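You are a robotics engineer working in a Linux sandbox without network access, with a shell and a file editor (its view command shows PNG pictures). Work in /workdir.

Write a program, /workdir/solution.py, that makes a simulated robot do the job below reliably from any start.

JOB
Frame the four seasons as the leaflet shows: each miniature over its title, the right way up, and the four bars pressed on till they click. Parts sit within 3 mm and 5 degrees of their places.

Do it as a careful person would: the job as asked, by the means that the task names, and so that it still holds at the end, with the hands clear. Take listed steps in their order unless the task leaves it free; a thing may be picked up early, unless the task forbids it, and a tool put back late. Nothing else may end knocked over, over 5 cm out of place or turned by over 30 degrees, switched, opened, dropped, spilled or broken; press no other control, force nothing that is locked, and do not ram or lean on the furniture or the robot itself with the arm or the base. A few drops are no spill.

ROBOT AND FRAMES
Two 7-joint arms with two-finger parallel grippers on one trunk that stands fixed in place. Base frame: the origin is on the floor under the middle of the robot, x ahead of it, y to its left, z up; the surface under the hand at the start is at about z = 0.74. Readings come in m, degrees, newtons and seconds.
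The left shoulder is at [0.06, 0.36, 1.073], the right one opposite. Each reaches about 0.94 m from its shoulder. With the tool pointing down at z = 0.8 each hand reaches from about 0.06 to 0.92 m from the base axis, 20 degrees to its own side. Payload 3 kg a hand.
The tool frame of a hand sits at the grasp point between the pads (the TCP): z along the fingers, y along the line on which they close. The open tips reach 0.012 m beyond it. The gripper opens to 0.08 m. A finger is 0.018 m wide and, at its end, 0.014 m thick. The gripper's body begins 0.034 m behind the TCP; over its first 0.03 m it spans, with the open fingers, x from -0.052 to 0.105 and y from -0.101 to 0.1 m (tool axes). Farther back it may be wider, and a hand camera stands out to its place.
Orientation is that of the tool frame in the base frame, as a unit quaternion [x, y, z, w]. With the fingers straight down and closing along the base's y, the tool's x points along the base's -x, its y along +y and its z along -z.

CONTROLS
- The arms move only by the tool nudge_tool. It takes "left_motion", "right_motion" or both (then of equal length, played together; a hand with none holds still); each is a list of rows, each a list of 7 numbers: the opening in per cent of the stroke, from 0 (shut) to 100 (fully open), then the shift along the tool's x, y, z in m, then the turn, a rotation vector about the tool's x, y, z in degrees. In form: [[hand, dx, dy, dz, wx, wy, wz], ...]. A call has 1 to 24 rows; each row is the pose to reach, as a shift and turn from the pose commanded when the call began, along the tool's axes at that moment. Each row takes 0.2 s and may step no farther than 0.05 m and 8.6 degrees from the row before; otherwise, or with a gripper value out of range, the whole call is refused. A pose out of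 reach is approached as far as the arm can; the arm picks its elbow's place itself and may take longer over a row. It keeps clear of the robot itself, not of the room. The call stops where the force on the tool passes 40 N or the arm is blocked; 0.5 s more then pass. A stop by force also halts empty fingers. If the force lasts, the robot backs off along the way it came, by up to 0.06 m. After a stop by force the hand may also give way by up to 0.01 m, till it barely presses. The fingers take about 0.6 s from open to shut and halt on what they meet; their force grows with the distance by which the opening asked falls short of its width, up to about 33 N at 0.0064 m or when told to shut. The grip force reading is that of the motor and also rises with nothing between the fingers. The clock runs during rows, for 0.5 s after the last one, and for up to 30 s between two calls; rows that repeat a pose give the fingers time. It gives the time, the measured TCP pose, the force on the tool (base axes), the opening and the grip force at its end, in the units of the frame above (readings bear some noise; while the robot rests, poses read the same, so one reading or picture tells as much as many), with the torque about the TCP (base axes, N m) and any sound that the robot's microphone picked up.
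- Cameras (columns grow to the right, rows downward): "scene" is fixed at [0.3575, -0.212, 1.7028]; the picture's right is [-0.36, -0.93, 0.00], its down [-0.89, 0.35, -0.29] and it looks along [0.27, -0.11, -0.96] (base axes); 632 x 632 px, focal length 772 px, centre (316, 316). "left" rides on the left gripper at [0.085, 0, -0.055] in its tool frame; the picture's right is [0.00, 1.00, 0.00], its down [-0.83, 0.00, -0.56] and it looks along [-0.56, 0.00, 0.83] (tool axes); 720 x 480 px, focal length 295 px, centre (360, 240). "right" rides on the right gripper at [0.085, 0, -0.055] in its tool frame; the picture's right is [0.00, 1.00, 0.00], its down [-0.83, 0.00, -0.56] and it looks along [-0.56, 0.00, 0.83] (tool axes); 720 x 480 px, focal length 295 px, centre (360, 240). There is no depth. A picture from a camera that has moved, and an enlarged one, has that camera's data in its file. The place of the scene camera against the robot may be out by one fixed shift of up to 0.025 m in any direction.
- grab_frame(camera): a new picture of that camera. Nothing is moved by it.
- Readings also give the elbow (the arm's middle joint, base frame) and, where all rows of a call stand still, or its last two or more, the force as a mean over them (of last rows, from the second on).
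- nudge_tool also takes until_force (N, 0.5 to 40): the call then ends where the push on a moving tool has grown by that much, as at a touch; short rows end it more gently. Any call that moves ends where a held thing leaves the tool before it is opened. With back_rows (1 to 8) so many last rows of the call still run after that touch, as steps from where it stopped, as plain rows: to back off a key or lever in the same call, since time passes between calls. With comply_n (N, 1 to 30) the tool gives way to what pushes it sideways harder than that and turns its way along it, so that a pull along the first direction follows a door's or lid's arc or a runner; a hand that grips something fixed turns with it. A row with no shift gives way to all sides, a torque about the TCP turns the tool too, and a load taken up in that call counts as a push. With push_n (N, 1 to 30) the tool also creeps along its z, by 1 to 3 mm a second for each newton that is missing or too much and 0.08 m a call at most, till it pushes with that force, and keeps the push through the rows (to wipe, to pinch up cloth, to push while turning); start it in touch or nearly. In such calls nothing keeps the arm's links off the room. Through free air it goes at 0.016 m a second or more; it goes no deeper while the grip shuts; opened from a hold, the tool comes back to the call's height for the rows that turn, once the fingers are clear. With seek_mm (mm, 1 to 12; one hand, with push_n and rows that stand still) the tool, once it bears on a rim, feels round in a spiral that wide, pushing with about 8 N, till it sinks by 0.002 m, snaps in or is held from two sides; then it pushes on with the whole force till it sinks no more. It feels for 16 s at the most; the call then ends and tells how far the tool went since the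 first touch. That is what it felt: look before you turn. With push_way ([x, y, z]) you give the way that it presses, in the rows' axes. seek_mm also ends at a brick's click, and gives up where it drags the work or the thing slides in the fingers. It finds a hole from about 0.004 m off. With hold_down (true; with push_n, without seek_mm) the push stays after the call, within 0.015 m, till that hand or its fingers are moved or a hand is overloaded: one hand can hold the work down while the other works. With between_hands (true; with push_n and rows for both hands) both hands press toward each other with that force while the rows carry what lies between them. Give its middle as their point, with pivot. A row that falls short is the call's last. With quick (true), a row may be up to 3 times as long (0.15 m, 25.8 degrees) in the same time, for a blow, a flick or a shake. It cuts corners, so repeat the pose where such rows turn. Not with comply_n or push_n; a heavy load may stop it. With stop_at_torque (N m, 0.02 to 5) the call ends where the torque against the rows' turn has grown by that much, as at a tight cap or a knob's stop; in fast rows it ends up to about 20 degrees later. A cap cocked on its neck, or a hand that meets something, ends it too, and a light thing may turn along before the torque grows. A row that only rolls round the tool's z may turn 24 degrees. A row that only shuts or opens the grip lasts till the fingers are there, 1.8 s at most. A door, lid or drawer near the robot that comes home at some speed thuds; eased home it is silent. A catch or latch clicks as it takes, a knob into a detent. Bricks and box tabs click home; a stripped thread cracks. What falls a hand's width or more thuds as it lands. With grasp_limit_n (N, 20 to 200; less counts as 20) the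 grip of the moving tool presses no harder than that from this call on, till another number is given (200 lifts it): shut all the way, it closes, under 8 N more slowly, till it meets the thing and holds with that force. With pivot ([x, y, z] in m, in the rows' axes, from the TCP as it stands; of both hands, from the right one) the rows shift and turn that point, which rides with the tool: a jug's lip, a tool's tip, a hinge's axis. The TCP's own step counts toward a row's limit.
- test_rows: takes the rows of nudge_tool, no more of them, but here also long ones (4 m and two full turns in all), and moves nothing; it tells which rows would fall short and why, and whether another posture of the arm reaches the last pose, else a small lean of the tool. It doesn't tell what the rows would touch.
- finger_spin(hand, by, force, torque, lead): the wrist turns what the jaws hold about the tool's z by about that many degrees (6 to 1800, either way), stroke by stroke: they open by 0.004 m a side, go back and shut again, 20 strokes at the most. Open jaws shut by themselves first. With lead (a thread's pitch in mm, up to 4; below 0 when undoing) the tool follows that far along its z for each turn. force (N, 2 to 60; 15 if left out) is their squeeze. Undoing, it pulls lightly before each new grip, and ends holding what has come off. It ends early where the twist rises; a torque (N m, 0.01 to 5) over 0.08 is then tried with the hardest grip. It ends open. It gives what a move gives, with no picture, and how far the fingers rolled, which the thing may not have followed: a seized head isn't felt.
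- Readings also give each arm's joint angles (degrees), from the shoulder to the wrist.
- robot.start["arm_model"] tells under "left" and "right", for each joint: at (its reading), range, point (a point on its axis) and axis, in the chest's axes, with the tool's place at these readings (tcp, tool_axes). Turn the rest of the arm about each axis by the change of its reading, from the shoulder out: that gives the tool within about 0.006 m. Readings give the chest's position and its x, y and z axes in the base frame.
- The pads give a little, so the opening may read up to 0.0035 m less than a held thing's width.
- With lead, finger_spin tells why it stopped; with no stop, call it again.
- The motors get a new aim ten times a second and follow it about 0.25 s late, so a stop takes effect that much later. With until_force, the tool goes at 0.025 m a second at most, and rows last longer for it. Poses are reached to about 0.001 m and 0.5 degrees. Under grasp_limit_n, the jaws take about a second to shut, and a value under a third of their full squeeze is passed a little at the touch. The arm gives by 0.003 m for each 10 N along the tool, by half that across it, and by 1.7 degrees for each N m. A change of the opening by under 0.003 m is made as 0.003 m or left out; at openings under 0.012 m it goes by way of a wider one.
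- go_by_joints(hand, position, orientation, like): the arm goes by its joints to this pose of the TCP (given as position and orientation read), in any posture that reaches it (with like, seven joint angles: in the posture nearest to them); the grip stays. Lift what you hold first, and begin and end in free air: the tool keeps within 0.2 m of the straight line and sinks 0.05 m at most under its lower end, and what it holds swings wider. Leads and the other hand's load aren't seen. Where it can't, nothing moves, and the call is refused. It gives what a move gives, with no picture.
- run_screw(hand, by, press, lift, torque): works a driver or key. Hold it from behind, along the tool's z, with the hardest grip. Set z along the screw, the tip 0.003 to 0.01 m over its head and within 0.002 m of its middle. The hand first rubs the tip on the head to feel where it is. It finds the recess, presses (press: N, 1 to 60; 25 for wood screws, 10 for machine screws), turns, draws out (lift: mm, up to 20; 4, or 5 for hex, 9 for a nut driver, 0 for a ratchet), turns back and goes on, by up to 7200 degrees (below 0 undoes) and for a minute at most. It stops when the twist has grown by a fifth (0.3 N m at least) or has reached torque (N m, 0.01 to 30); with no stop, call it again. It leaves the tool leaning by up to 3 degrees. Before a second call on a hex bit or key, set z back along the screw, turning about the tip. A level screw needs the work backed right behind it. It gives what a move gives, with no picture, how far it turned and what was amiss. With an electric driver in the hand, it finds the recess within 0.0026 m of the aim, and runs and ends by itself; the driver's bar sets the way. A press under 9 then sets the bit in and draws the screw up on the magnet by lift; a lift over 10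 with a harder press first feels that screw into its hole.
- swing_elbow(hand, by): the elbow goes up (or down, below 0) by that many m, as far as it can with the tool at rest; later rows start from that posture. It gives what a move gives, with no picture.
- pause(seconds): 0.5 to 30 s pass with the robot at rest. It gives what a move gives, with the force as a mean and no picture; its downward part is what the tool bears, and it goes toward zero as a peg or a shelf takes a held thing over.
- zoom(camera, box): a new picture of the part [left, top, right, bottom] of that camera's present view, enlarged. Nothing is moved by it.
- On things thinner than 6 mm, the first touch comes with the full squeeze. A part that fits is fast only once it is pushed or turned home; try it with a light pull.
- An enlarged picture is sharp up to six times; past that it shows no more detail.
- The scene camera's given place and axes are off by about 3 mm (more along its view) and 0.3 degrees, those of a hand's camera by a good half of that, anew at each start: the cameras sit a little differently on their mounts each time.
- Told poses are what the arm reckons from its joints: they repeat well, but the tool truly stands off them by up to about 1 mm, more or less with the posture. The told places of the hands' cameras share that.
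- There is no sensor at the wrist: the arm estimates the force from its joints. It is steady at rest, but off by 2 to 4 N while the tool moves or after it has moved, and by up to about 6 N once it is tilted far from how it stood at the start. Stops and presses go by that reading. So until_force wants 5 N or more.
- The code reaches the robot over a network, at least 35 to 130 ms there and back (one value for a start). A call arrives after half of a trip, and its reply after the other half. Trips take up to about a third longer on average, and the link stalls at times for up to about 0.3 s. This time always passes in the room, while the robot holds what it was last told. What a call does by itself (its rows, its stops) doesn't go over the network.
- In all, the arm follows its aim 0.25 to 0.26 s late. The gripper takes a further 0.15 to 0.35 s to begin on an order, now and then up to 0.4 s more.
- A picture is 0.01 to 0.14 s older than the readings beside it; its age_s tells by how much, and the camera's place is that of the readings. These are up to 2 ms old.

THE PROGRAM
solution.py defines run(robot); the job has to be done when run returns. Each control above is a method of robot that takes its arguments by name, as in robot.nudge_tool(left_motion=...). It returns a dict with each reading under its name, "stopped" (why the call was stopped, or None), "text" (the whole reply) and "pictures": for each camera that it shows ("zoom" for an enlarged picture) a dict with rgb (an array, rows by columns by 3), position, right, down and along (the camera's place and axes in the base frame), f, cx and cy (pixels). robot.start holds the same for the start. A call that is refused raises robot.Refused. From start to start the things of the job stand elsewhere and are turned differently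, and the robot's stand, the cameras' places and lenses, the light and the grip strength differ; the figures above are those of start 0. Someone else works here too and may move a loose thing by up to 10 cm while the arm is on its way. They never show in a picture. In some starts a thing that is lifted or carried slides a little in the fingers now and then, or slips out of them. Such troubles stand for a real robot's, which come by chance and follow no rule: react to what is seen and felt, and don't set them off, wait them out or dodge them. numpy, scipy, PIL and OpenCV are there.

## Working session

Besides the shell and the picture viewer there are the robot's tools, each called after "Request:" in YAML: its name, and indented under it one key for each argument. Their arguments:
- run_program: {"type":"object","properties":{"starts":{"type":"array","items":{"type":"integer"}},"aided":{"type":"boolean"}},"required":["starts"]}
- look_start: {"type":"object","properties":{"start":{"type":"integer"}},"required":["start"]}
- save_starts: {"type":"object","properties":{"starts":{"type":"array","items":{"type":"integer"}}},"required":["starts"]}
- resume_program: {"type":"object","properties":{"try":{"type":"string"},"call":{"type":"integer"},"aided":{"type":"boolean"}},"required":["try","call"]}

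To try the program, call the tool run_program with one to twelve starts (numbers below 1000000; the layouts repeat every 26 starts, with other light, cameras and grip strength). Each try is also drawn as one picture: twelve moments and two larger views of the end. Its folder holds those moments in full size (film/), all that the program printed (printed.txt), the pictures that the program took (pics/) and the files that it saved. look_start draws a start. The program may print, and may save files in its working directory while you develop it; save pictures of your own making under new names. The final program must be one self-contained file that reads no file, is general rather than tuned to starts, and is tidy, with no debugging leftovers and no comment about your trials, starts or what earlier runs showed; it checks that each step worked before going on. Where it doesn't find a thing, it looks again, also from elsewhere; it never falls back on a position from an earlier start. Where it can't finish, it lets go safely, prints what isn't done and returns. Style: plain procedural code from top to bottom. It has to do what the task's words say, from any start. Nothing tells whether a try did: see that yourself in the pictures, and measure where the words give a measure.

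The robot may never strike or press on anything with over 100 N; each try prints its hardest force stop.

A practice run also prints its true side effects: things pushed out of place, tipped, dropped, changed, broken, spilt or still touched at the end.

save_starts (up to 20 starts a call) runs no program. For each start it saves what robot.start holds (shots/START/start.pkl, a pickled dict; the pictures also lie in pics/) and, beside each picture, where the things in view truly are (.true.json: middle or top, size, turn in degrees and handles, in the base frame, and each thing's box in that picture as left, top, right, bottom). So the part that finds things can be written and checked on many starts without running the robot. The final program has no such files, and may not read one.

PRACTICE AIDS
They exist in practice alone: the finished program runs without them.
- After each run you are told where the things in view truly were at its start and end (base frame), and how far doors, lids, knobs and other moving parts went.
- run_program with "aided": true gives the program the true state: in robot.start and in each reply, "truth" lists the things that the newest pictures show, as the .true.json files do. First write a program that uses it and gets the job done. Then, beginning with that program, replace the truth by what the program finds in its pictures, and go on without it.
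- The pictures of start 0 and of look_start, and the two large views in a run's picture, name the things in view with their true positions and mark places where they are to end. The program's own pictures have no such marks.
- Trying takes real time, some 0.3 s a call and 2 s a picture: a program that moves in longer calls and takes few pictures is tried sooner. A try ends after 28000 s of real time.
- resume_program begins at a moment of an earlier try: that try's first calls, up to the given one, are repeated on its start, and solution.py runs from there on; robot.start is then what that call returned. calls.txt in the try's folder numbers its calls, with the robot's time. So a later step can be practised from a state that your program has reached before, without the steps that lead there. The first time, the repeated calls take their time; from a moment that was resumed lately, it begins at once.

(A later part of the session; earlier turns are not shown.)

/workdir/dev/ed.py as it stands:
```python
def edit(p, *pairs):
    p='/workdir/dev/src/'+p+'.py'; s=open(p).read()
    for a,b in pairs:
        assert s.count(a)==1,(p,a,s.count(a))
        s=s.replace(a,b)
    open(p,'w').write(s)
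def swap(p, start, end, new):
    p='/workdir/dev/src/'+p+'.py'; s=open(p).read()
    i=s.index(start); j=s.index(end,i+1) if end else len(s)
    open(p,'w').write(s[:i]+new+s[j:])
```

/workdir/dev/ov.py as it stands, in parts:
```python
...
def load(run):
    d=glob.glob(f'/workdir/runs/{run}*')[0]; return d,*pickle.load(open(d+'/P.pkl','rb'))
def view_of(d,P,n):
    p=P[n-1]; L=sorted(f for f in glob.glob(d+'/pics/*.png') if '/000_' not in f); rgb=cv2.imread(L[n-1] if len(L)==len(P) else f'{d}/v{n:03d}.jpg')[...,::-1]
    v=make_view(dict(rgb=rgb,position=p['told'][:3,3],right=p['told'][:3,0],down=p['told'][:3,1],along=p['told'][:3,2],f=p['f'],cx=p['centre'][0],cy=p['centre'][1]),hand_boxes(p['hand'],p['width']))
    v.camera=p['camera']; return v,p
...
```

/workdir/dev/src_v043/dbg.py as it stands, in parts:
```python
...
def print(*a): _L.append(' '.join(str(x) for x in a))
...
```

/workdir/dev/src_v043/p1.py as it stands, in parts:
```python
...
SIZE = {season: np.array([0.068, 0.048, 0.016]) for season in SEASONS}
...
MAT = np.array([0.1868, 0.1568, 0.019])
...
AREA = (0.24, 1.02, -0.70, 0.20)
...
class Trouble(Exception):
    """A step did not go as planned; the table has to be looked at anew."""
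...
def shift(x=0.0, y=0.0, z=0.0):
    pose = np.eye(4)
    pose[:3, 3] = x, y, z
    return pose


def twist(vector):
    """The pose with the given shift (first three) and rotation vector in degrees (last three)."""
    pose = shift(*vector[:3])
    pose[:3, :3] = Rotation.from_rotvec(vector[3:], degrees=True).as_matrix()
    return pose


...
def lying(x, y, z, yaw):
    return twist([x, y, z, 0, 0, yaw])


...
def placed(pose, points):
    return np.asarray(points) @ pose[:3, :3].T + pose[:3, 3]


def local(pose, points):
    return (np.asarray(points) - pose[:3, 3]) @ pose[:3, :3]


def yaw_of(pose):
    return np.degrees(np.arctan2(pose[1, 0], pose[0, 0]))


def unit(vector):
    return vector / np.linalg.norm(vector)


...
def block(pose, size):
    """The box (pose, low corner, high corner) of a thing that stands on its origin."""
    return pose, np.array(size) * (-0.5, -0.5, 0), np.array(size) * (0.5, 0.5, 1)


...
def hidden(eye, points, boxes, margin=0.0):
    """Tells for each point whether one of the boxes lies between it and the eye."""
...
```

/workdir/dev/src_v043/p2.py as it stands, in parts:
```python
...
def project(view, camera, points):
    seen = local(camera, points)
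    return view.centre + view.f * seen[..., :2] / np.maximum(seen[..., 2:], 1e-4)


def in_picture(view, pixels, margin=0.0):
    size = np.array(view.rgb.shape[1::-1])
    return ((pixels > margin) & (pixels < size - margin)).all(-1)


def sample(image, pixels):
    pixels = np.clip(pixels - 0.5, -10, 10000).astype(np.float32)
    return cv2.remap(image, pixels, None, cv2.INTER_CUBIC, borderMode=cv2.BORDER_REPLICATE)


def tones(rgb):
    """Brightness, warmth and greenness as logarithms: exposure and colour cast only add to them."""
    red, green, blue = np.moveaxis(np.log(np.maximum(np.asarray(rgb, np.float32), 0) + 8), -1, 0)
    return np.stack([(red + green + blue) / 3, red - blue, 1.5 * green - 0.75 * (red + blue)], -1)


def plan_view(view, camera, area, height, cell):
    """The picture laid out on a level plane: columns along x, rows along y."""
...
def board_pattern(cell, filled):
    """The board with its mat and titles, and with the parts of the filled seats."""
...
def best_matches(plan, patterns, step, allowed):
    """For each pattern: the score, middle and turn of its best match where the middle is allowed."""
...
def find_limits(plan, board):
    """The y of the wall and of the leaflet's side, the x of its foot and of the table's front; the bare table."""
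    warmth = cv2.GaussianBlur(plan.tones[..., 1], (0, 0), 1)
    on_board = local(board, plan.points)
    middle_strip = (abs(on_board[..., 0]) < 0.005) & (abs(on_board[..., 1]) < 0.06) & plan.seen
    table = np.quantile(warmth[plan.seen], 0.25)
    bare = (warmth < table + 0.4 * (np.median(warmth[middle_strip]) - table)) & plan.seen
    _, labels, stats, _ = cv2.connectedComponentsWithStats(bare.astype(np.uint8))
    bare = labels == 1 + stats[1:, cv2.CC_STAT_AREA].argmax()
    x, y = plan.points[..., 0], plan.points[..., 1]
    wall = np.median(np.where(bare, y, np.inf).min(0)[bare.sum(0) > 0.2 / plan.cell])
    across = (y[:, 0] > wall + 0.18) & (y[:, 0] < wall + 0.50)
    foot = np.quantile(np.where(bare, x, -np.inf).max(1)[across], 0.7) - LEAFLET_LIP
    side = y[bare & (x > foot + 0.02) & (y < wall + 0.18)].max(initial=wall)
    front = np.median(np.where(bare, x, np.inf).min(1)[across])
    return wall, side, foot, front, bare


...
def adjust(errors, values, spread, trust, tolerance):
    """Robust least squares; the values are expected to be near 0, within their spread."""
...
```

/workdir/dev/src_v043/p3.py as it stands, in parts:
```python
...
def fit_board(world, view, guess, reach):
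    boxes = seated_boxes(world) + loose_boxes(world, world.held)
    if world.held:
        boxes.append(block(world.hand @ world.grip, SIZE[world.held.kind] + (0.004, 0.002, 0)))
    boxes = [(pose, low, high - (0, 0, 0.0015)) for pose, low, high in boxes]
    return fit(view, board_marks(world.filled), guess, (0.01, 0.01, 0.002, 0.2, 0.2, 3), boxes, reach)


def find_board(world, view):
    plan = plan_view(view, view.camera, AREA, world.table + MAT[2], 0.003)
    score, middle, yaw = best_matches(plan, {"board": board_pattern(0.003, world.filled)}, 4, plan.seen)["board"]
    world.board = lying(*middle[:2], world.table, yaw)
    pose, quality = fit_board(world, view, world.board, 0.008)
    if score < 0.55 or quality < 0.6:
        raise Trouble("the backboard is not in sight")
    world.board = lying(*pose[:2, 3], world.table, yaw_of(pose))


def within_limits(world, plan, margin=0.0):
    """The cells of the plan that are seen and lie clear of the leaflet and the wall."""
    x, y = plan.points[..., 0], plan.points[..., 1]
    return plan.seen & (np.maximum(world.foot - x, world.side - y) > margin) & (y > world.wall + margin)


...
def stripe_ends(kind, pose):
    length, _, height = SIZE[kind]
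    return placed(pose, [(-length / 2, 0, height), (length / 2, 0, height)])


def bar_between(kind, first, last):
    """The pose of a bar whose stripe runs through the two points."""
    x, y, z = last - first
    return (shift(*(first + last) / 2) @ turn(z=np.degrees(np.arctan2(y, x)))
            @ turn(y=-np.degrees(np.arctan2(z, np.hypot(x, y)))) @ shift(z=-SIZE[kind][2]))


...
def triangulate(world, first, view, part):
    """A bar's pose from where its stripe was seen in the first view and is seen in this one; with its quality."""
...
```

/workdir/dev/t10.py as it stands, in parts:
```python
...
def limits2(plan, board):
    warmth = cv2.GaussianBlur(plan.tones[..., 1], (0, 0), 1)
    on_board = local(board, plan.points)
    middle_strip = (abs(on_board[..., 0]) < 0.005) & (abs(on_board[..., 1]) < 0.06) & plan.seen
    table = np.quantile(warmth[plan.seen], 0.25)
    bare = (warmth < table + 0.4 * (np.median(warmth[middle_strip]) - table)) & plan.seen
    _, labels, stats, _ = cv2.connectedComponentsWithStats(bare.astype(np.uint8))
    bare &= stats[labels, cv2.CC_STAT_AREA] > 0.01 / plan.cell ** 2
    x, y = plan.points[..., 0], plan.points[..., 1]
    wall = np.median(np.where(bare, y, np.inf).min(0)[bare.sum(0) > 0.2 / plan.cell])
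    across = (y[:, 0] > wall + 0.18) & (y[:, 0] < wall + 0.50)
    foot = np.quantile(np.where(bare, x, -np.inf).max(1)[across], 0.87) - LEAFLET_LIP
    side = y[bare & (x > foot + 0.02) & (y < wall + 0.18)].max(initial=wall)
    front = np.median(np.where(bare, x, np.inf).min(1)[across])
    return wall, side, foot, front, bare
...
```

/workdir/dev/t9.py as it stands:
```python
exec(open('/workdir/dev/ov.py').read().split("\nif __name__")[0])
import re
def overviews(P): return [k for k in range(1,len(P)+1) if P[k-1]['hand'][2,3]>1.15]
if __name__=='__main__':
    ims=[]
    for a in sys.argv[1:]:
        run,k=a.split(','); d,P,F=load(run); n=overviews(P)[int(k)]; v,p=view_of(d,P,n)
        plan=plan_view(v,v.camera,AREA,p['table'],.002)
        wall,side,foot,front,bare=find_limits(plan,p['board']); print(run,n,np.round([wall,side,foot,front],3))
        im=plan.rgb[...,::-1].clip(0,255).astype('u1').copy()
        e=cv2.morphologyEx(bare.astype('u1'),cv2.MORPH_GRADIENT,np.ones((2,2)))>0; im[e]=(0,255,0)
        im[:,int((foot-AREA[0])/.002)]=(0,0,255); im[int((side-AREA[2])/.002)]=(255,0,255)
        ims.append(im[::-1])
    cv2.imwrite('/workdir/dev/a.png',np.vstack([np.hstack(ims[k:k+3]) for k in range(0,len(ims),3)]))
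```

```bash
cd /workdir; cat > /tmp/e.py <<'E'
exec(open('/workdir/dev/ed.py').read())
edit('p2',('''    bare = labels == 1 + stats[1:, cv2.CC_STAT_AREA].argmax()
''','''    bare &= stats[labels, cv2.CC_STAT_AREA] > 0.01 / plan.cell ** 2
'''),('max(1)[across], 0.7)','max(1)[across], 0.87)'))
swap('p3','def find_board','def within_limits','''def find_board(world, view):
    """Finds the board by its pattern or, if something lies across that, by its edges where it was last seen."""
    plan = plan_view(view, view.camera, AREA, world.table + MAT[2], 0.003)
    score, middle, yaw = best_matches(plan, {"board": board_pattern(0.003, world.filled)}, 4, plan.seen)["board"]
    guesses = [lying(*middle[:2], world.table, yaw)] if score > 0.55 else []
    for world.board in guesses + ([] if world.board is None else [world.board]):
        pose, quality = fit_board(world, view, world.board, 0.008)
        if quality > 0.6:
            world.board = lying(*pose[:2, 3], world.table, yaw_of(pose))
            return
    raise Trouble("the backboard is not in sight")


''')
edit('p3',('''    for world.board in guesses + ([] if world.board is None else [world.board]):
        pose, quality = fit_board(world, view, world.board, 0.008)
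''','''    for guess in guesses + ([] if world.board is None else [world.board]):
        world.board = guess
        pose, quality = fit_board(world, view, guess, 0.008)
'''))
E
python /tmp/e.py; cat > dev/t11.py <<'E'
exec(open('/workdir/dev/t9.py').read().split("\nif __name__")[0])
import time
def cases(pattern):
    for f in sorted(glob.glob(f'/workdir/runs/{pattern}/log.txt')):
        run=f.split('/')[-2]; L=[l for l in open(f) if l.startswith('inspect') and ' bar found' in l and '[0.0s]' not in l]
        if not L: continue
        try: d,P,F=load(run)
        except Exception: continue
        for l in L:
            m=re.match(r'inspect \[.*?\] (.*) found (\w+) sure (\w+) propped (\w+) \((.*)\) tilt (.*) pic(\d+)',l)
            if not m: continue
            kind,n=m[1],int(m[7]); x,y,z,yaw=map(float,m[5].split(','))
            if kind not in SIZE: continue
            o=[k for k in range(1,n) if P[k-1]['hand'][2,3]>1.15]
            if not o: continue
            yield run,d,P,o[-1],n,m,kind,lying(x,y,z,yaw)
def setup(run,d,P,o,n,m,kind,pose):
    v,p=view_of(d,P,n); first=view_of(d,P,o)[0]; eye=first.camera[:3,3]
    ends=stripe_ends(kind,pose)
    ends=eye+(ends-eye)*((p['table']+SIZE[kind][2]-eye[2])/(ends-eye)[:,2:])
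    w=Record(table=p['table'],board=p['board'],filled=p['filled'],held=None,loose=[],faces={})
    return w,first,v,Record(kind=kind,pose=lying(*ends.mean(0)[:2],p['table'],yaw_of(pose)),sure=False,propped=False)
if __name__=='__main__':
    import collections
    c=collections.Counter((x[0],x[6],x[5][2],x[5][4]) for x in cases('0[34]*'))
    for k,v in c.items(): print(k,v)
E
python dev/t11.py | sed "s/[(',)]//g" | column -c 200
```

```text
bash: column: command not found
```

```bash
cd /workdir; python dev/t11.py | sed "s/[(',)]//g; s/_start/:/; s/ bar//; s/True/T/g; s/False/F/g" | tr '\n' ';'
```

```text
030:14 short T F 8;030:15 short T F 2;030:17 long T F 2;030:17 short T F 6;030:18 long T F 3;030:18 long F F 1;030:19 short T F 2;030:20 long T F 4;030:3 long T F 3;031:22 long T F 1;031:22 long T T 1;031:23 long T F 4;031:24 short T F 5;031:25 short T F 2;032:18 fallen long T F 2;032:18 short T F 1;033:5 fallen long T F 2;033:5 short T F 1;034:5 fallen long T F 7;034:5 fallen long T T 1;035:5 fallen long T F 6;035:5 fallen long T T 1;036:40 fallen long F F 2;036:40 fallen long T T 1;038:28 long T F 1;038:29 short T F 2;038:30 short T F 2;038:33 short T F 5;038:35 long T F 1;038:35 fallen long T F 8;038:35 fallen long T T 2;038:39 long T F 3;038:39 fallen long T F 3;039:35 upturned long T F 1;039:35 fallen long T F 1;039:35 short T F 2;040:40 fallen long F F 6;040:40 fallen short F F 2;040:40 short T F 1;040:40 fallen short T F 4;040:45 upturned short F F 11;040:45 upturned short T F 2;040:45 short T F 1;040:47 long T F 2;040:51 short T F 3;040:51 upturned short F F 2;040:51 fallen short T F 2;040:51 fallen short F F 1;041:53 long F F 1;041:53 fallen long T F 1;041:55 long F F 1;041:55 fallen long T F 2;041:56 long T F 5;041:56 long T T 1;041:63 long F F 8;041:63 upturned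 long F F 2;041:63 fallen long F F 1;042:63 long T T 1;042:63 fallen long T F 7;042:63 long F F 2;042:63 long T F 1;043:63 long T T 1;043:63 fallen long T F 2;043:63 short T F 2;044:64 short T F 2;044:64 short F F 2;044:64 fallen short F F 2;044:64 fallen short T T 2;044:64 fallen short T F 3;044:65 fallen long F F 2;044:66 long T F 2;044:66 fallen long T F 5;044:66 fallen long F F 16;044:66 long T T 3;044:66 upturned long F F 1;044:66 fallen long T T 3;044:67 long T F 2;044:67 long T T 1;044:67 fallen long T T 2;044:67 fallen long T F 2;044:68 long T F 2;044:68 upturned long F F 2;044:69 long T F 4;044:69 long T T 1;044:69 fallen long T T 1;044:69 fallen long T F 1;044:69 long F F 2;044:70 long T F 2;044:70 long T T 1;044:70 upturned long T F 2;044:70 fallen long T F 1;044:71 fallen long F F 1;044:72 long T F 2;044:72 fallen long F F 11;044:72 fallen long T T 3;044:72 long T T 3;044:72 upturned long F F 2;044:72 fallen long T F 1;044:73 long T F 3;044:73 fallen long T T 1;044:73 fallen long T F 3;
```

```bash
cd /workdir; cat > dev/sil.py <<'E'
def brown_in(view):
    """The picture as 1 where it has the dark brown of a bar, against the table's colour, and 0 elsewhere."""
    colour = tones(cv2.GaussianBlur(view.rgb, (0, 0), 1))
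    table = np.median(colour[colour[..., 1] < np.quantile(colour[..., 1], 0.2)], axis=0)
    brightness, warmth, greenness = np.moveaxis(colour - table, -1, 0)
    return np.float32((brightness < 0.3) & (warmth > 0.3) & (greenness < 0.04))


def silhouette_misfit(view, brown, length, axis):
    """How the brown round a bar's axis differs from a strip as wide as a bar."""
    eye = view.camera[:3, 3]
    across = unit(np.cross(axis[:3, 0], axis[:3, 3] - eye))
    x, y = np.meshgrid(np.arange(-0.6, 0.601, 0.02) * length, np.arange(-11, 12) * 0.002)
    points = axis[:3, 3] + x[..., None] * axis[:3, 0] + y[..., None] * across
    pixels = project(view, view.camera, points)
    strip = np.clip(0.5 + np.minimum(length / 2 - abs(x), 0.012 - abs(y)) / 0.008, 0, 1)
    seen = in_picture(view, pixels).ravel() & ~hidden(eye, points.reshape(-1, 3), view.screen, 0.002)
    return (sample(brown, pixels) - strip).ravel() * seen


def fit_silhouette(views, length, guesses):
    browns = []
    for view in views:
        millimetre = 0.001 * view.f / np.linalg.norm((view.camera - guesses[0])[:3, 3])
        disc = cv2.getStructuringElement(cv2.MORPH_ELLIPSE, (int(7 * millimetre) | 1,) * 2)
        browns.append(cv2.GaussianBlur(cv2.morphologyEx(brown_in(view), cv2.MORPH_CLOSE, disc), (0, 0), 2.5 * millimetre))

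    def errors(guess, values=np.zeros(6)):
        return np.concatenate([silhouette_misfit(view, brown, length, guess @ twist(values)) for view, brown in zip(views, browns)])

    def misfit(guess):
        return np.mean(errors(guess) ** 2)

    results = []
    for guess in sorted(guesses, key=misfit)[:3]:
        for _ in range(2):
            guess = guess @ twist(adjust(functools.partial(errors, guess), np.zeros(6), np.array((0.02, 0.01, 0.01, 0.001, 5, 5)), 1.0, 1.0))
        results.append(guess)
    best = min(results, key=misfit)
    return best, [1 - np.mean(e ** 2) / 0.2 for e in errors(best).reshape(2, -1)], browns


def lifted(part, eye):
    ends = stripe_ends(part.kind, part.pose)
    return [bar_between(part.kind, *ends + (eye - ends) * np.array(lifts)[:, None] / (eye - ends)[:, 2:])
            for lifts in itertools.product(np.arange(0, 0.045, 0.01), repeat=2)]
E
cat > dev/t12.py <<'E'
exec(open('/workdir/dev/t11.py').read().split("\nif __name__")[0]); exec(open('/workdir/dev/sil.py').read())
R=[]; seen=collections.Counter() if 0 else {}
for c in cases(sys.argv[1]):
    run,d,P,o,n,m,kind,pose=c
    key=(run,kind,m[2],m[4],tuple((pose[:2,3]/.01).round())); seen[key]=seen.get(key,0)+1
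    if seen[key]>(1 if m[2]=='True' else 2): continue
    w,first,v,part=setup(*c); L,_,h=SIZE[kind]; t=time.time()
    axis,q,br=fit_silhouette([first,v],L,[g@shift(z=h/2) for g in lifted(part,first.camera[:3,3])]); t=time.time()-t
    ep,eq=triangulate(w,first,v,part); e=local(ep@shift(z=h/2),placed(axis,[(-L/2,0,0),(L/2,0,0)]))
    R.append((run,o,n,kind,axis,q,ep,eq))
    print(run[:3],run[9:],n,kind.replace(' bar',''),m[2][0],m[4][0],f'edge {eq:.2f} sil {q[0]:.2f} {q[1]:.2f} x {1e3*e[:,0].mean():.0f} y',(1e3*e[:,1]).round().astype(int),'z',(1e3*e[:,2]).round().astype(int),'h',(1e3*(placed(axis,[(-L/2,0,0),(L/2,0,0)])[:,2]-w.table)).round().astype(int))
pickle.dump(R,open('/workdir/dev/sil.pkl','wb')); print(t)
E
time python dev/t12.py '04[134]*'
```

```text
041 53 67 long F F edge 0.17 sil 0.85 -0.85 x -9 y [14 21] z [49 55] h [73 65]
041 53 68 fallen long T F edge 0.91 sil 0.91 0.98 x -1 y [0 0] z [2 5] h [13 13]
041 55 69 long F F edge 0.18 sil 0.79 -0.90 x 4 y [51 58] z [33 36] h [73 80]
041 55 70 fallen long T F edge 0.92 sil 0.92 0.70 x -1 y [1 0] z [4 6] h [13 14]
041 55 75 fallen long T F edge 0.88 sil 0.92 0.89 x -2 y [ 1 -1] z [3 6] h [13 15]
041 56 61 long T F edge 1.00 sil 0.41 0.54 x 4 y [ 1 -1] z [-1  4] h [12 17]
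041 56 62 long T F edge 1.00 sil 0.46 0.59 x -0 y [0 0] z [5 2] h [17 15]
041 56 66 long T F edge 0.98 sil 0.38 0.53 x 3 y [0 0] z [0 3] h [13 16]
041 56 72 long T T edge 0.92 sil 0.32 0.53 x 4 y [-1 -1] z [15 -4] h [47 17]
041 63 61 long F F edge 0.65 sil 0.41 0.75 x -0 y [-1  0] z [3 0] h [18 16]
041 63 63 long F F edge 0.69 sil 0.47 0.75 x -1 y [ 2 -2] z [-1  3] h [15 18]
041 63 72 upturned long F F edge 0.09 sil -0.30 0.12 x 1 y [  1 -15] z [10 -5] h [18 -4]
041 63 75 upturned long F F edge 0.02 sil -0.34 0.14 x 3 y [3 8] z [10 -7] h [16 -1]
041 63 78 fallen long F F edge 0.06 sil 0.12 -0.34 x 17 y [-32 -15] z [-17  -9] h [-4 43]
043 63 2 long T T edge 0.39 sil 0.16 0.82 x -2 y [6 7] z [9 6] h [36 31]
043 63 4 fallen long T F edge 0.16 sil 0.56 0.83 x 2 y [-24 -25] z [-14 -16] h [21 19]
043 63 6 fallen long T F edge 0.97 sil 0.91 0.97 x -0 y [1 0] z [4 3] h [13 13]
043 63 26 short T F edge 0.84 sil 0.51 0.66 x 2 y [-1  0] z [4 1] h [15 15]
043 63 27 short T F edge 0.99 sil 0.53 0.62 x 2 y [-1  0] z [2 2] h [14 14]
044 64 86 short T F edge 0.85 sil 0.40 0.51 x 1 y [0 0] z [4 3] h [15 14]
044 64 103 short F F edge 0.17 sil -0.40 0.15 x -7 y [ 1 -1] z [-18   0] h [ 9 54]
044 64 104 fallen short F F edge 0.21 sil 0.62 0.43 x -3 y [ 6 -8] z [ 3 12] h [24 74]
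044 64 106 short F F edge 0.29 sil -0.25 0.23 x 8 y [ 2 -3] z [0 3] h [12 57]
044 64 107 fallen short F F edge 0.18 sil 0.66 0.42 x -2 y [ 5 -6] z [ 4 11] h [24 73]
044 64 109 short T F edge 1.00 sil 0.40 0.65 x -0 y [1 0] z [3 2] h [15 14]
044 64 110 fallen short T T edge 0.35 sil 0.49 0.38 x 1 y [-1  2] z [ 8 13] h [25 71]
044 64 114 fallen short T F edge 0.99 sil 0.89 0.84 x 0 y [ 0 -1] z [3 3] h [11 12]
044 64 118 fallen short T T edge 0.77 sil 0.64 0.58 x 0 y [-2  1] z [3 6] h [60 24]
044 64 123 fallen short T F edge 0.92 sil 0.98 0.94 x 0 y [ 0 -1] z [3 6] h [11 14]
044 64 127 fallen short T F edge 1.00 sil 0.79 0.66 x -1 y [2 1] z [2 4] h [11 12]
044 65 34 fallen long F F edge 0.48 sil 0.63 0.53 x 1 y [-16 -20] z [1 1] h [3 2]
044 65 36 fallen long F F edge 0.51 sil 0.37 -0.11 x -1 y [7 9] z [40 46] h [41 46]
044 66 60 long T F edge 1.00 sil 0.49 0.53 x -2 y [1 0] z [3 4] h [15 14]
044 66 61 fallen long T F edge 0.51 sil 0.97 0.97 x -4 y [ 0 -1] z [4 6] h [13 13]
044 66 65 fallen long F F edge 0.23 sil 0.17 0.45 x 0 y [ 3 -3] z [27 -2] h [41 47]
044 66 70 fallen long F F edge 0.20 sil 0.44 0.60 x 11 y [-23   7] z [15  4] h [47 42]
044 66 74 long T T edge 0.67 sil 0.03 0.19 x 0 y [-7 -7] z [7 2] h [36 35]
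044 66 77 fallen long F F edge 0.49 sil 0.50 0.15 x 2 y [8 1] z [-7 10] h [35 22]
044 66 78 fallen long F F edge 0.64 sil 0.32 0.37 x -3 y [2 0] z [14  7] h [72 19]
044 66 80 fallen long F F edge 0.62 sil 0.50 0.13 x -3 y [-10   7] z [ 3 13] h [34 21]
044 66 81 fallen long F F edge 0.16 sil 0.32 0.36 x -3 y [ 9 -1] z [19  8] h [71 18]
044 66 83 long T T edge 0.66 sil 0.24 0.13 x -3 y [ -7 -11] z [12 -4] h [27 28]
044 66 84 fallen long F F edge 0.25 sil 0.36 0.47 x 1 y [-4  0] z [18  5] h [73 16]
044 66 85 fallen long F F edge 0.12 sil 0.60 0.18 x -0 y [-10  -5] z [8 5] h [43 18]
044 66 89 fallen long F F edge 0.18 sil 0.36 0.46 x 2 y [-3  0] z [17  5] h [73 16]
044 66 90 upturned long F F edge 0.36 sil 0.60 0.16 x 2 y [-7 -5] z [-2 -9] h [44 18]
044 66 93 fallen long T T edge 0.33 sil 0.30 0.58 x -2 y [-8 18] z [  6 -24] h [50  9]
044 66 98 fallen long T T edge 0.33 sil 0.41 0.08 x 1 y [-16  -6] z [21 17] h [46 23]
044 66 103 fallen long T F edge 0.85 sil 0.98 0.96 x -1 y [0 1] z [3 5] h [13 13]
044 66 109 fallen long T F edge 0.90 sil 0.99 0.97 x -1 y [1 1] z [2 6] h [12 13]
044 66 120 long T F edge 1.00 sil 0.32 0.61 x 1 y [0 0] z [4 6] h [17 19]
044 66 125 fallen long T T edge 0.25 sil 0.41 0.55 x 3 y [-2  1] z [16  2] h [68 18]
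044 66 130 fallen long T F edge 0.81 sil 0.98 0.97 x -1 y [ 0 -1] z [4 5] h [13 13]
044 67 58 long T F edge 1.00 sil 0.42 0.57 x 2 y [ 1 -1] z [6 1] h [15 12]
044 67 59 long T T edge 0.93 sil -0.09 0.08 x -1 y [ 5 -4] z [-14   8] h [24 50]
044 67 64 fallen long T T edge 0.30 sil 0.68 0.89 x 2 y [-3  2] z [11  1] h [43 15]
044 67 69 fallen long T F edge 0.95 sil 0.95 0.95 x -0 y [-1 -1] z [5 4] h [13 13]
044 67 73 fallen long T T edge 0.38 sil 0.57 0.41 x -5 y [2 5] z [11 13] h [40 48]
044 67 78 fallen long T F edge 0.94 sil 0.93 0.97 x 3 y [ 0 -1] z [4 4] h [12 14]
044 68 43 long T F edge 0.98 sil 0.18 0.59 x 1 y [ 0 -1] z [6 2] h [17 12]
044 68 83 upturned long F F edge 0.01 sil -0.25 0.06 x -0 y [ 2 -2] z [1 3] h [8 8]
044 68 85 upturned long F F edge 0.02 sil -0.48 0.16 x 1 y [ 2 -3] z [10 -7] h [17 -2]
044 69 54 long T F edge 0.90 sil 0.51 0.68 x -1 y [1 0] z [6 2] h [16 14]
044 69 55 long T T edge 0.89 sil 0.33 0.52 x -1 y [-1  0] z [0 1] h [30 31]
044 69 60 fallen long T T edge 0.95 sil 0.62 0.83 x -0 y [2 4] z [9 9] h [37 36]
044 69 65 fallen long T F edge 1.00 sil 0.91 0.94 x 1 y [0 1] z [6 3] h [14 12]
044 69 76 long T F edge 1.00 sil 0.40 0.67 x 1 y [0 0] z [4 5] h [16 16]
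044 69 89 long T F edge 1.00 sil 0.45 0.68 x 2 y [1 1] z [5 5] h [16 19]
044 69 90 long F F edge 0.31 sil 0.23 -0.90 x 14 y [-12  -8] z [46 45] h [52 53]
044 69 101 long F F edge 0.20 sil 0.18 0.23 x 2 y [4 7] z [37  4] h [58 17]
044 70 59 long T F edge 1.00 sil -0.17 0.71 x -1 y [0 0] z [ 5 -1] h [17 11]
044 70 60 long T T edge 0.97 sil -0.14 0.24 x -3 y [2 0] z [-4  1] h [40 41]
044 70 65 upturned long T F edge 1.00 sil 0.83 0.90 x -2 y [0 1] z [ 2 10] h [16 20]
044 70 69 upturned long T F edge 0.93 sil 0.81 0.96 x -0 y [0 1] z [5 6] h [18 17]
044 70 77 fallen long T F edge 0.90 sil 0.97 0.95 x 2 y [ 0 -2] z [4 1] h [13 14]
044 71 60 fallen long F F edge 0.14 sil 0.05 -0.22 x -14 y [-14   8] z [29 -6] h [55 35]
044 72 56 long T F edge 1.00 sil 0.46 0.64 x 3 y [0 0] z [3 3] h [14 14]
044 72 57 fallen long F F edge 0.24 sil 0.70 0.71 x -7 y [1 0] z [15  6] h [33 29]
044 72 58 fallen long F F edge 0.07 sil 0.01 -0.38 x 11 y [-17  -4] z [-22  -6] h [-6 52]
044 72 64 long T F edge 1.00 sil 0.49 0.66 x 1 y [0 1] z [2 6] h [15 17]
044 72 65 fallen long T T edge 0.11 sil 0.72 0.62 x -8 y [-21 -21] z [-12 -17] h [31 30]
044 72 69 long T T edge 0.92 sil 0.36 0.46 x 0 y [2 2] z [8 0] h [32 15]
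044 72 70 fallen long F F edge 0.19 sil 0.45 0.37 x -4 y [2 0] z [24 -1] h [36 29]
044 72 74 fallen long F F edge 0.48 sil 0.55 -0.06 x 7 y [0 3] z [16  0] h [37 32]
044 72 75 upturned long F F edge 0.09 sil -0.29 -0.08 x 2 y [ -3 -19] z [ 13 -13] h [38 11]
044 72 83 fallen long T F edge 0.96 sil 0.98 0.94 x 0 y [0 1] z [6 3] h [14 13]
044 72 84 fallen long F F edge 0.19 sil 0.74 0.52 x -10 y [4 0] z [ 7 12] h [31 30]
044 72 93 fallen long F F edge 0.24 sil 0.72 0.73 x -7 y [1 1] z [6 9] h [34 29]
044 72 94 fallen long F F edge 0.08 sil 0.01 -0.35 x 14 y [-38   1] z [-19   6] h [-10  63]
044 72 112 fallen long F F edge 0.73 sil 0.78 0.21 x -38 y [ 0 -2] z [4 2] h [37 28]
044 72 113 upturned long F F edge 0.08 sil -0.19 -0.09 x 0 y [ -2 -13] z [15 -1] h [32 14]
044 73 52 long T F edge 1.00 sil 0.53 0.78 x -1 y [0 0] z [3 4] h [17 17]
044 73 53 fallen long T T edge 0.94 sil 0.63 0.60 x -2 y [-2  0] z [5 5] h [31 33]
044 73 58 fallen long T F edge 0.99 sil 0.98 0.91 x -1 y [ 1 -1] z [5 3] h [12 13]
044 73 62 fallen long T F edge 1.00 sil 0.98 0.91 x -1 y [ 0 -1] z [4 2] h [11 13]
044 73 75 long T F edge 1.00 sil 0.49 0.75 x 1 y [ 0 -1] z [2 8] h [13 17]
1.6564769744873047
real	5m59.070s
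user	5m58.189s
sys	0m0.300s
```

```bash
cd /workdir; cat > dev/t13.py <<'E'
exec(open('/workdir/dev/t11.py').read().split("\nif __name__")[0]); exec(open('/workdir/dev/sil.py').read())
R=pickle.load(open('/workdir/dev/sil.pkl','rb')); rows=[]
def strip(v,img,axis,L):
    eye=v.camera[:3,3]; across=unit(np.cross(axis[:3,0],axis[:3,3]-eye))
    x,y=np.meshgrid(np.arange(-.14,.14,.0008),np.arange(-.032,.032,.0008)); pts=axis[:3,3]+x[...,None]*axis[:3,0]+y[...,None]*across
    im=sample(img,project(v,v.camera,pts)); im=(im if im.ndim==3 else np.dstack([im*255]*3)).clip(0,255).astype('u1')[...,::-1].copy()
    for s in (-1,1): cv2.circle(im,(int(175+s*L/2/.0008),40),2,(0,255,0),-1)
    return im
for a in sys.argv[1:]:
    run,n=a.split(','); r=[r for r in R if r[0].endswith(run) and r[2]==int(n)][0]; d,P,F=load(r[0]); row=[]
    for k in r[1:3]:
        v,p=view_of(d,P,k); row+=[strip(v,v.rgb,r[4],SIZE[r[3]][0]),strip(v,brown_in(v),r[4],SIZE[r[3]][0])]
    im=np.hstack(row); cv2.putText(im,a,(2,12),0,.45,(0,255,255),1); rows.append(im)
cv2.imwrite('/workdir/dev/a.png',np.vstack(rows))
E
python dev/t13.py 56,61 56,72 63,2 64,104 66,65 66,74 66,78 66,80 66,125 67,59 67,73 69,101 70,60 72,57
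```

```text
(no output)
```

View /workdir/dev/a.png

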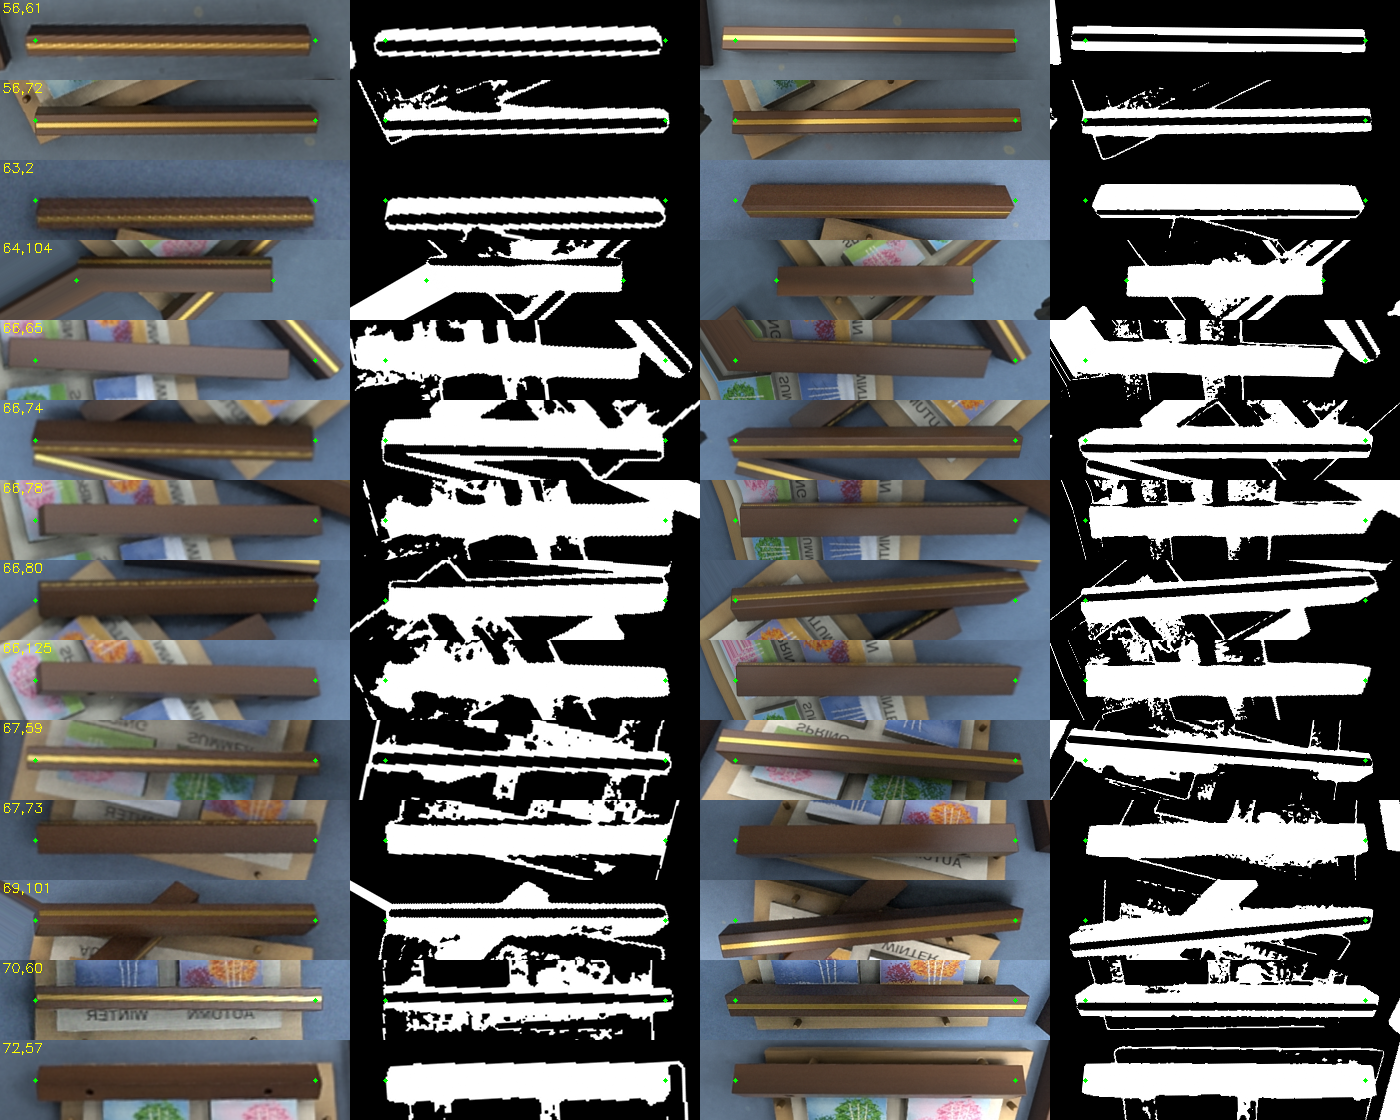

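```bash
cd /workdir; cat > dev/t14.py <<'E'
exec(open('/workdir/dev/t11.py').read().split("\nif __name__")[0])
R=pickle.load(open('/workdir/dev/sil.pkl','rb')); A=[];B=[]
def rel(view):
    colour = tones(cv2.GaussianBlur(view.rgb, (0, 0), 1.2))
    return colour-np.median(colour[colour[..., 1] < np.quantile(colour[..., 1], 0.2)], axis=0)
rng=np.random.default_rng(0)
for run,o,n,kind,axis,q,ep,eq in R:
    good=eq>.85; d,P,F=load(run); L,W,H=SIZE[kind]
    if not good and not (min(q)>.35): continue
    for k in (o,n):
        v,p=view_of(d,P,k); c=rel(v); eye=v.camera[:3,3]
        ax=ep@shift(z=H/2) if good else axis
        across=unit(np.cross(ax[:3,0],ax[:3,3]-eye))
        x,y=rng.uniform(-.4,.4,600)*L,rng.uniform(-1,1,600)*(.008 if good else .004)
        pts=ax[:3,3]+x[:,None]*ax[:3,0]+y[:,None]*across; px=project(v,v.camera,pts); ok=in_picture(v,px)&~hidden(eye,pts,v.screen,.002)
        if 'fallen' in kind or 'upt' in kind: A.append(sample(c,px[None])[0][ok])
        pts=placed(p['board'],np.c_[rng.uniform(-.11,.11,600),rng.uniform(-.075,.075,600),np.full(600,.02)]); px=project(v,v.camera,pts)
        ok=in_picture(v,px)&~hidden(eye,pts,v.screen+[block(ax@shift(z=-.02),(L+.02,.04,.04))],.002)
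        B.append(sample(c,px[None])[0][ok])
A,B=np.vstack(A),np.vstack(B); pickle.dump((A,B),open('/workdir/dev/col.pkl','wb'))
rg=[(-1.2,1.2),(-.3,1.6),(-.5,.5)]; ims=[]
for i,j,sel in ((1,2,0),(1,0,0),(2,0,0),(1,2,1)):
    h=[np.histogram2d(X[:,j],X[:,i],90,(rg[j],rg[i]))[0] for X in (A,B if not sel else B[B[:,0]<.3])]
    im=np.dstack([np.sqrt(h[1]/h[1].max()),np.sqrt(h[1]/h[1].max()),np.sqrt(h[0]/h[0].max())])[::-1]*400
    im=cv2.resize(im.clip(0,255).astype('u1'),None,fx=4,fy=4,interpolation=0)
    for t in np.arange(-1.2,1.7,.2):
        x=int((t-rg[i][0])/np.ptp(rg[i])*360); y=360-int((t-rg[j][0])/np.ptp(rg[j])*360)
        cv2.putText(im,f'{t:.1f}',(x-8,356),0,.3,(255,255,255)); cv2.putText(im,f'{t:.1f}-',(0,y+3),0,.3,(255,255,255))
    ims.append(im)
cv2.imwrite('/workdir/dev/a.png',np.hstack(ims)); print(np.quantile(A,[.02,.1,.5,.9,.98],axis=0))
E
python dev/t14.py
```

```text
[[-0.76  0.47 -0.09]
 [-0.65  0.54 -0.08]
 [-0.32  0.71 -0.06]
 [-0.01  0.88 -0.04]
 [ 0.22  0.96 -0.01]]
```

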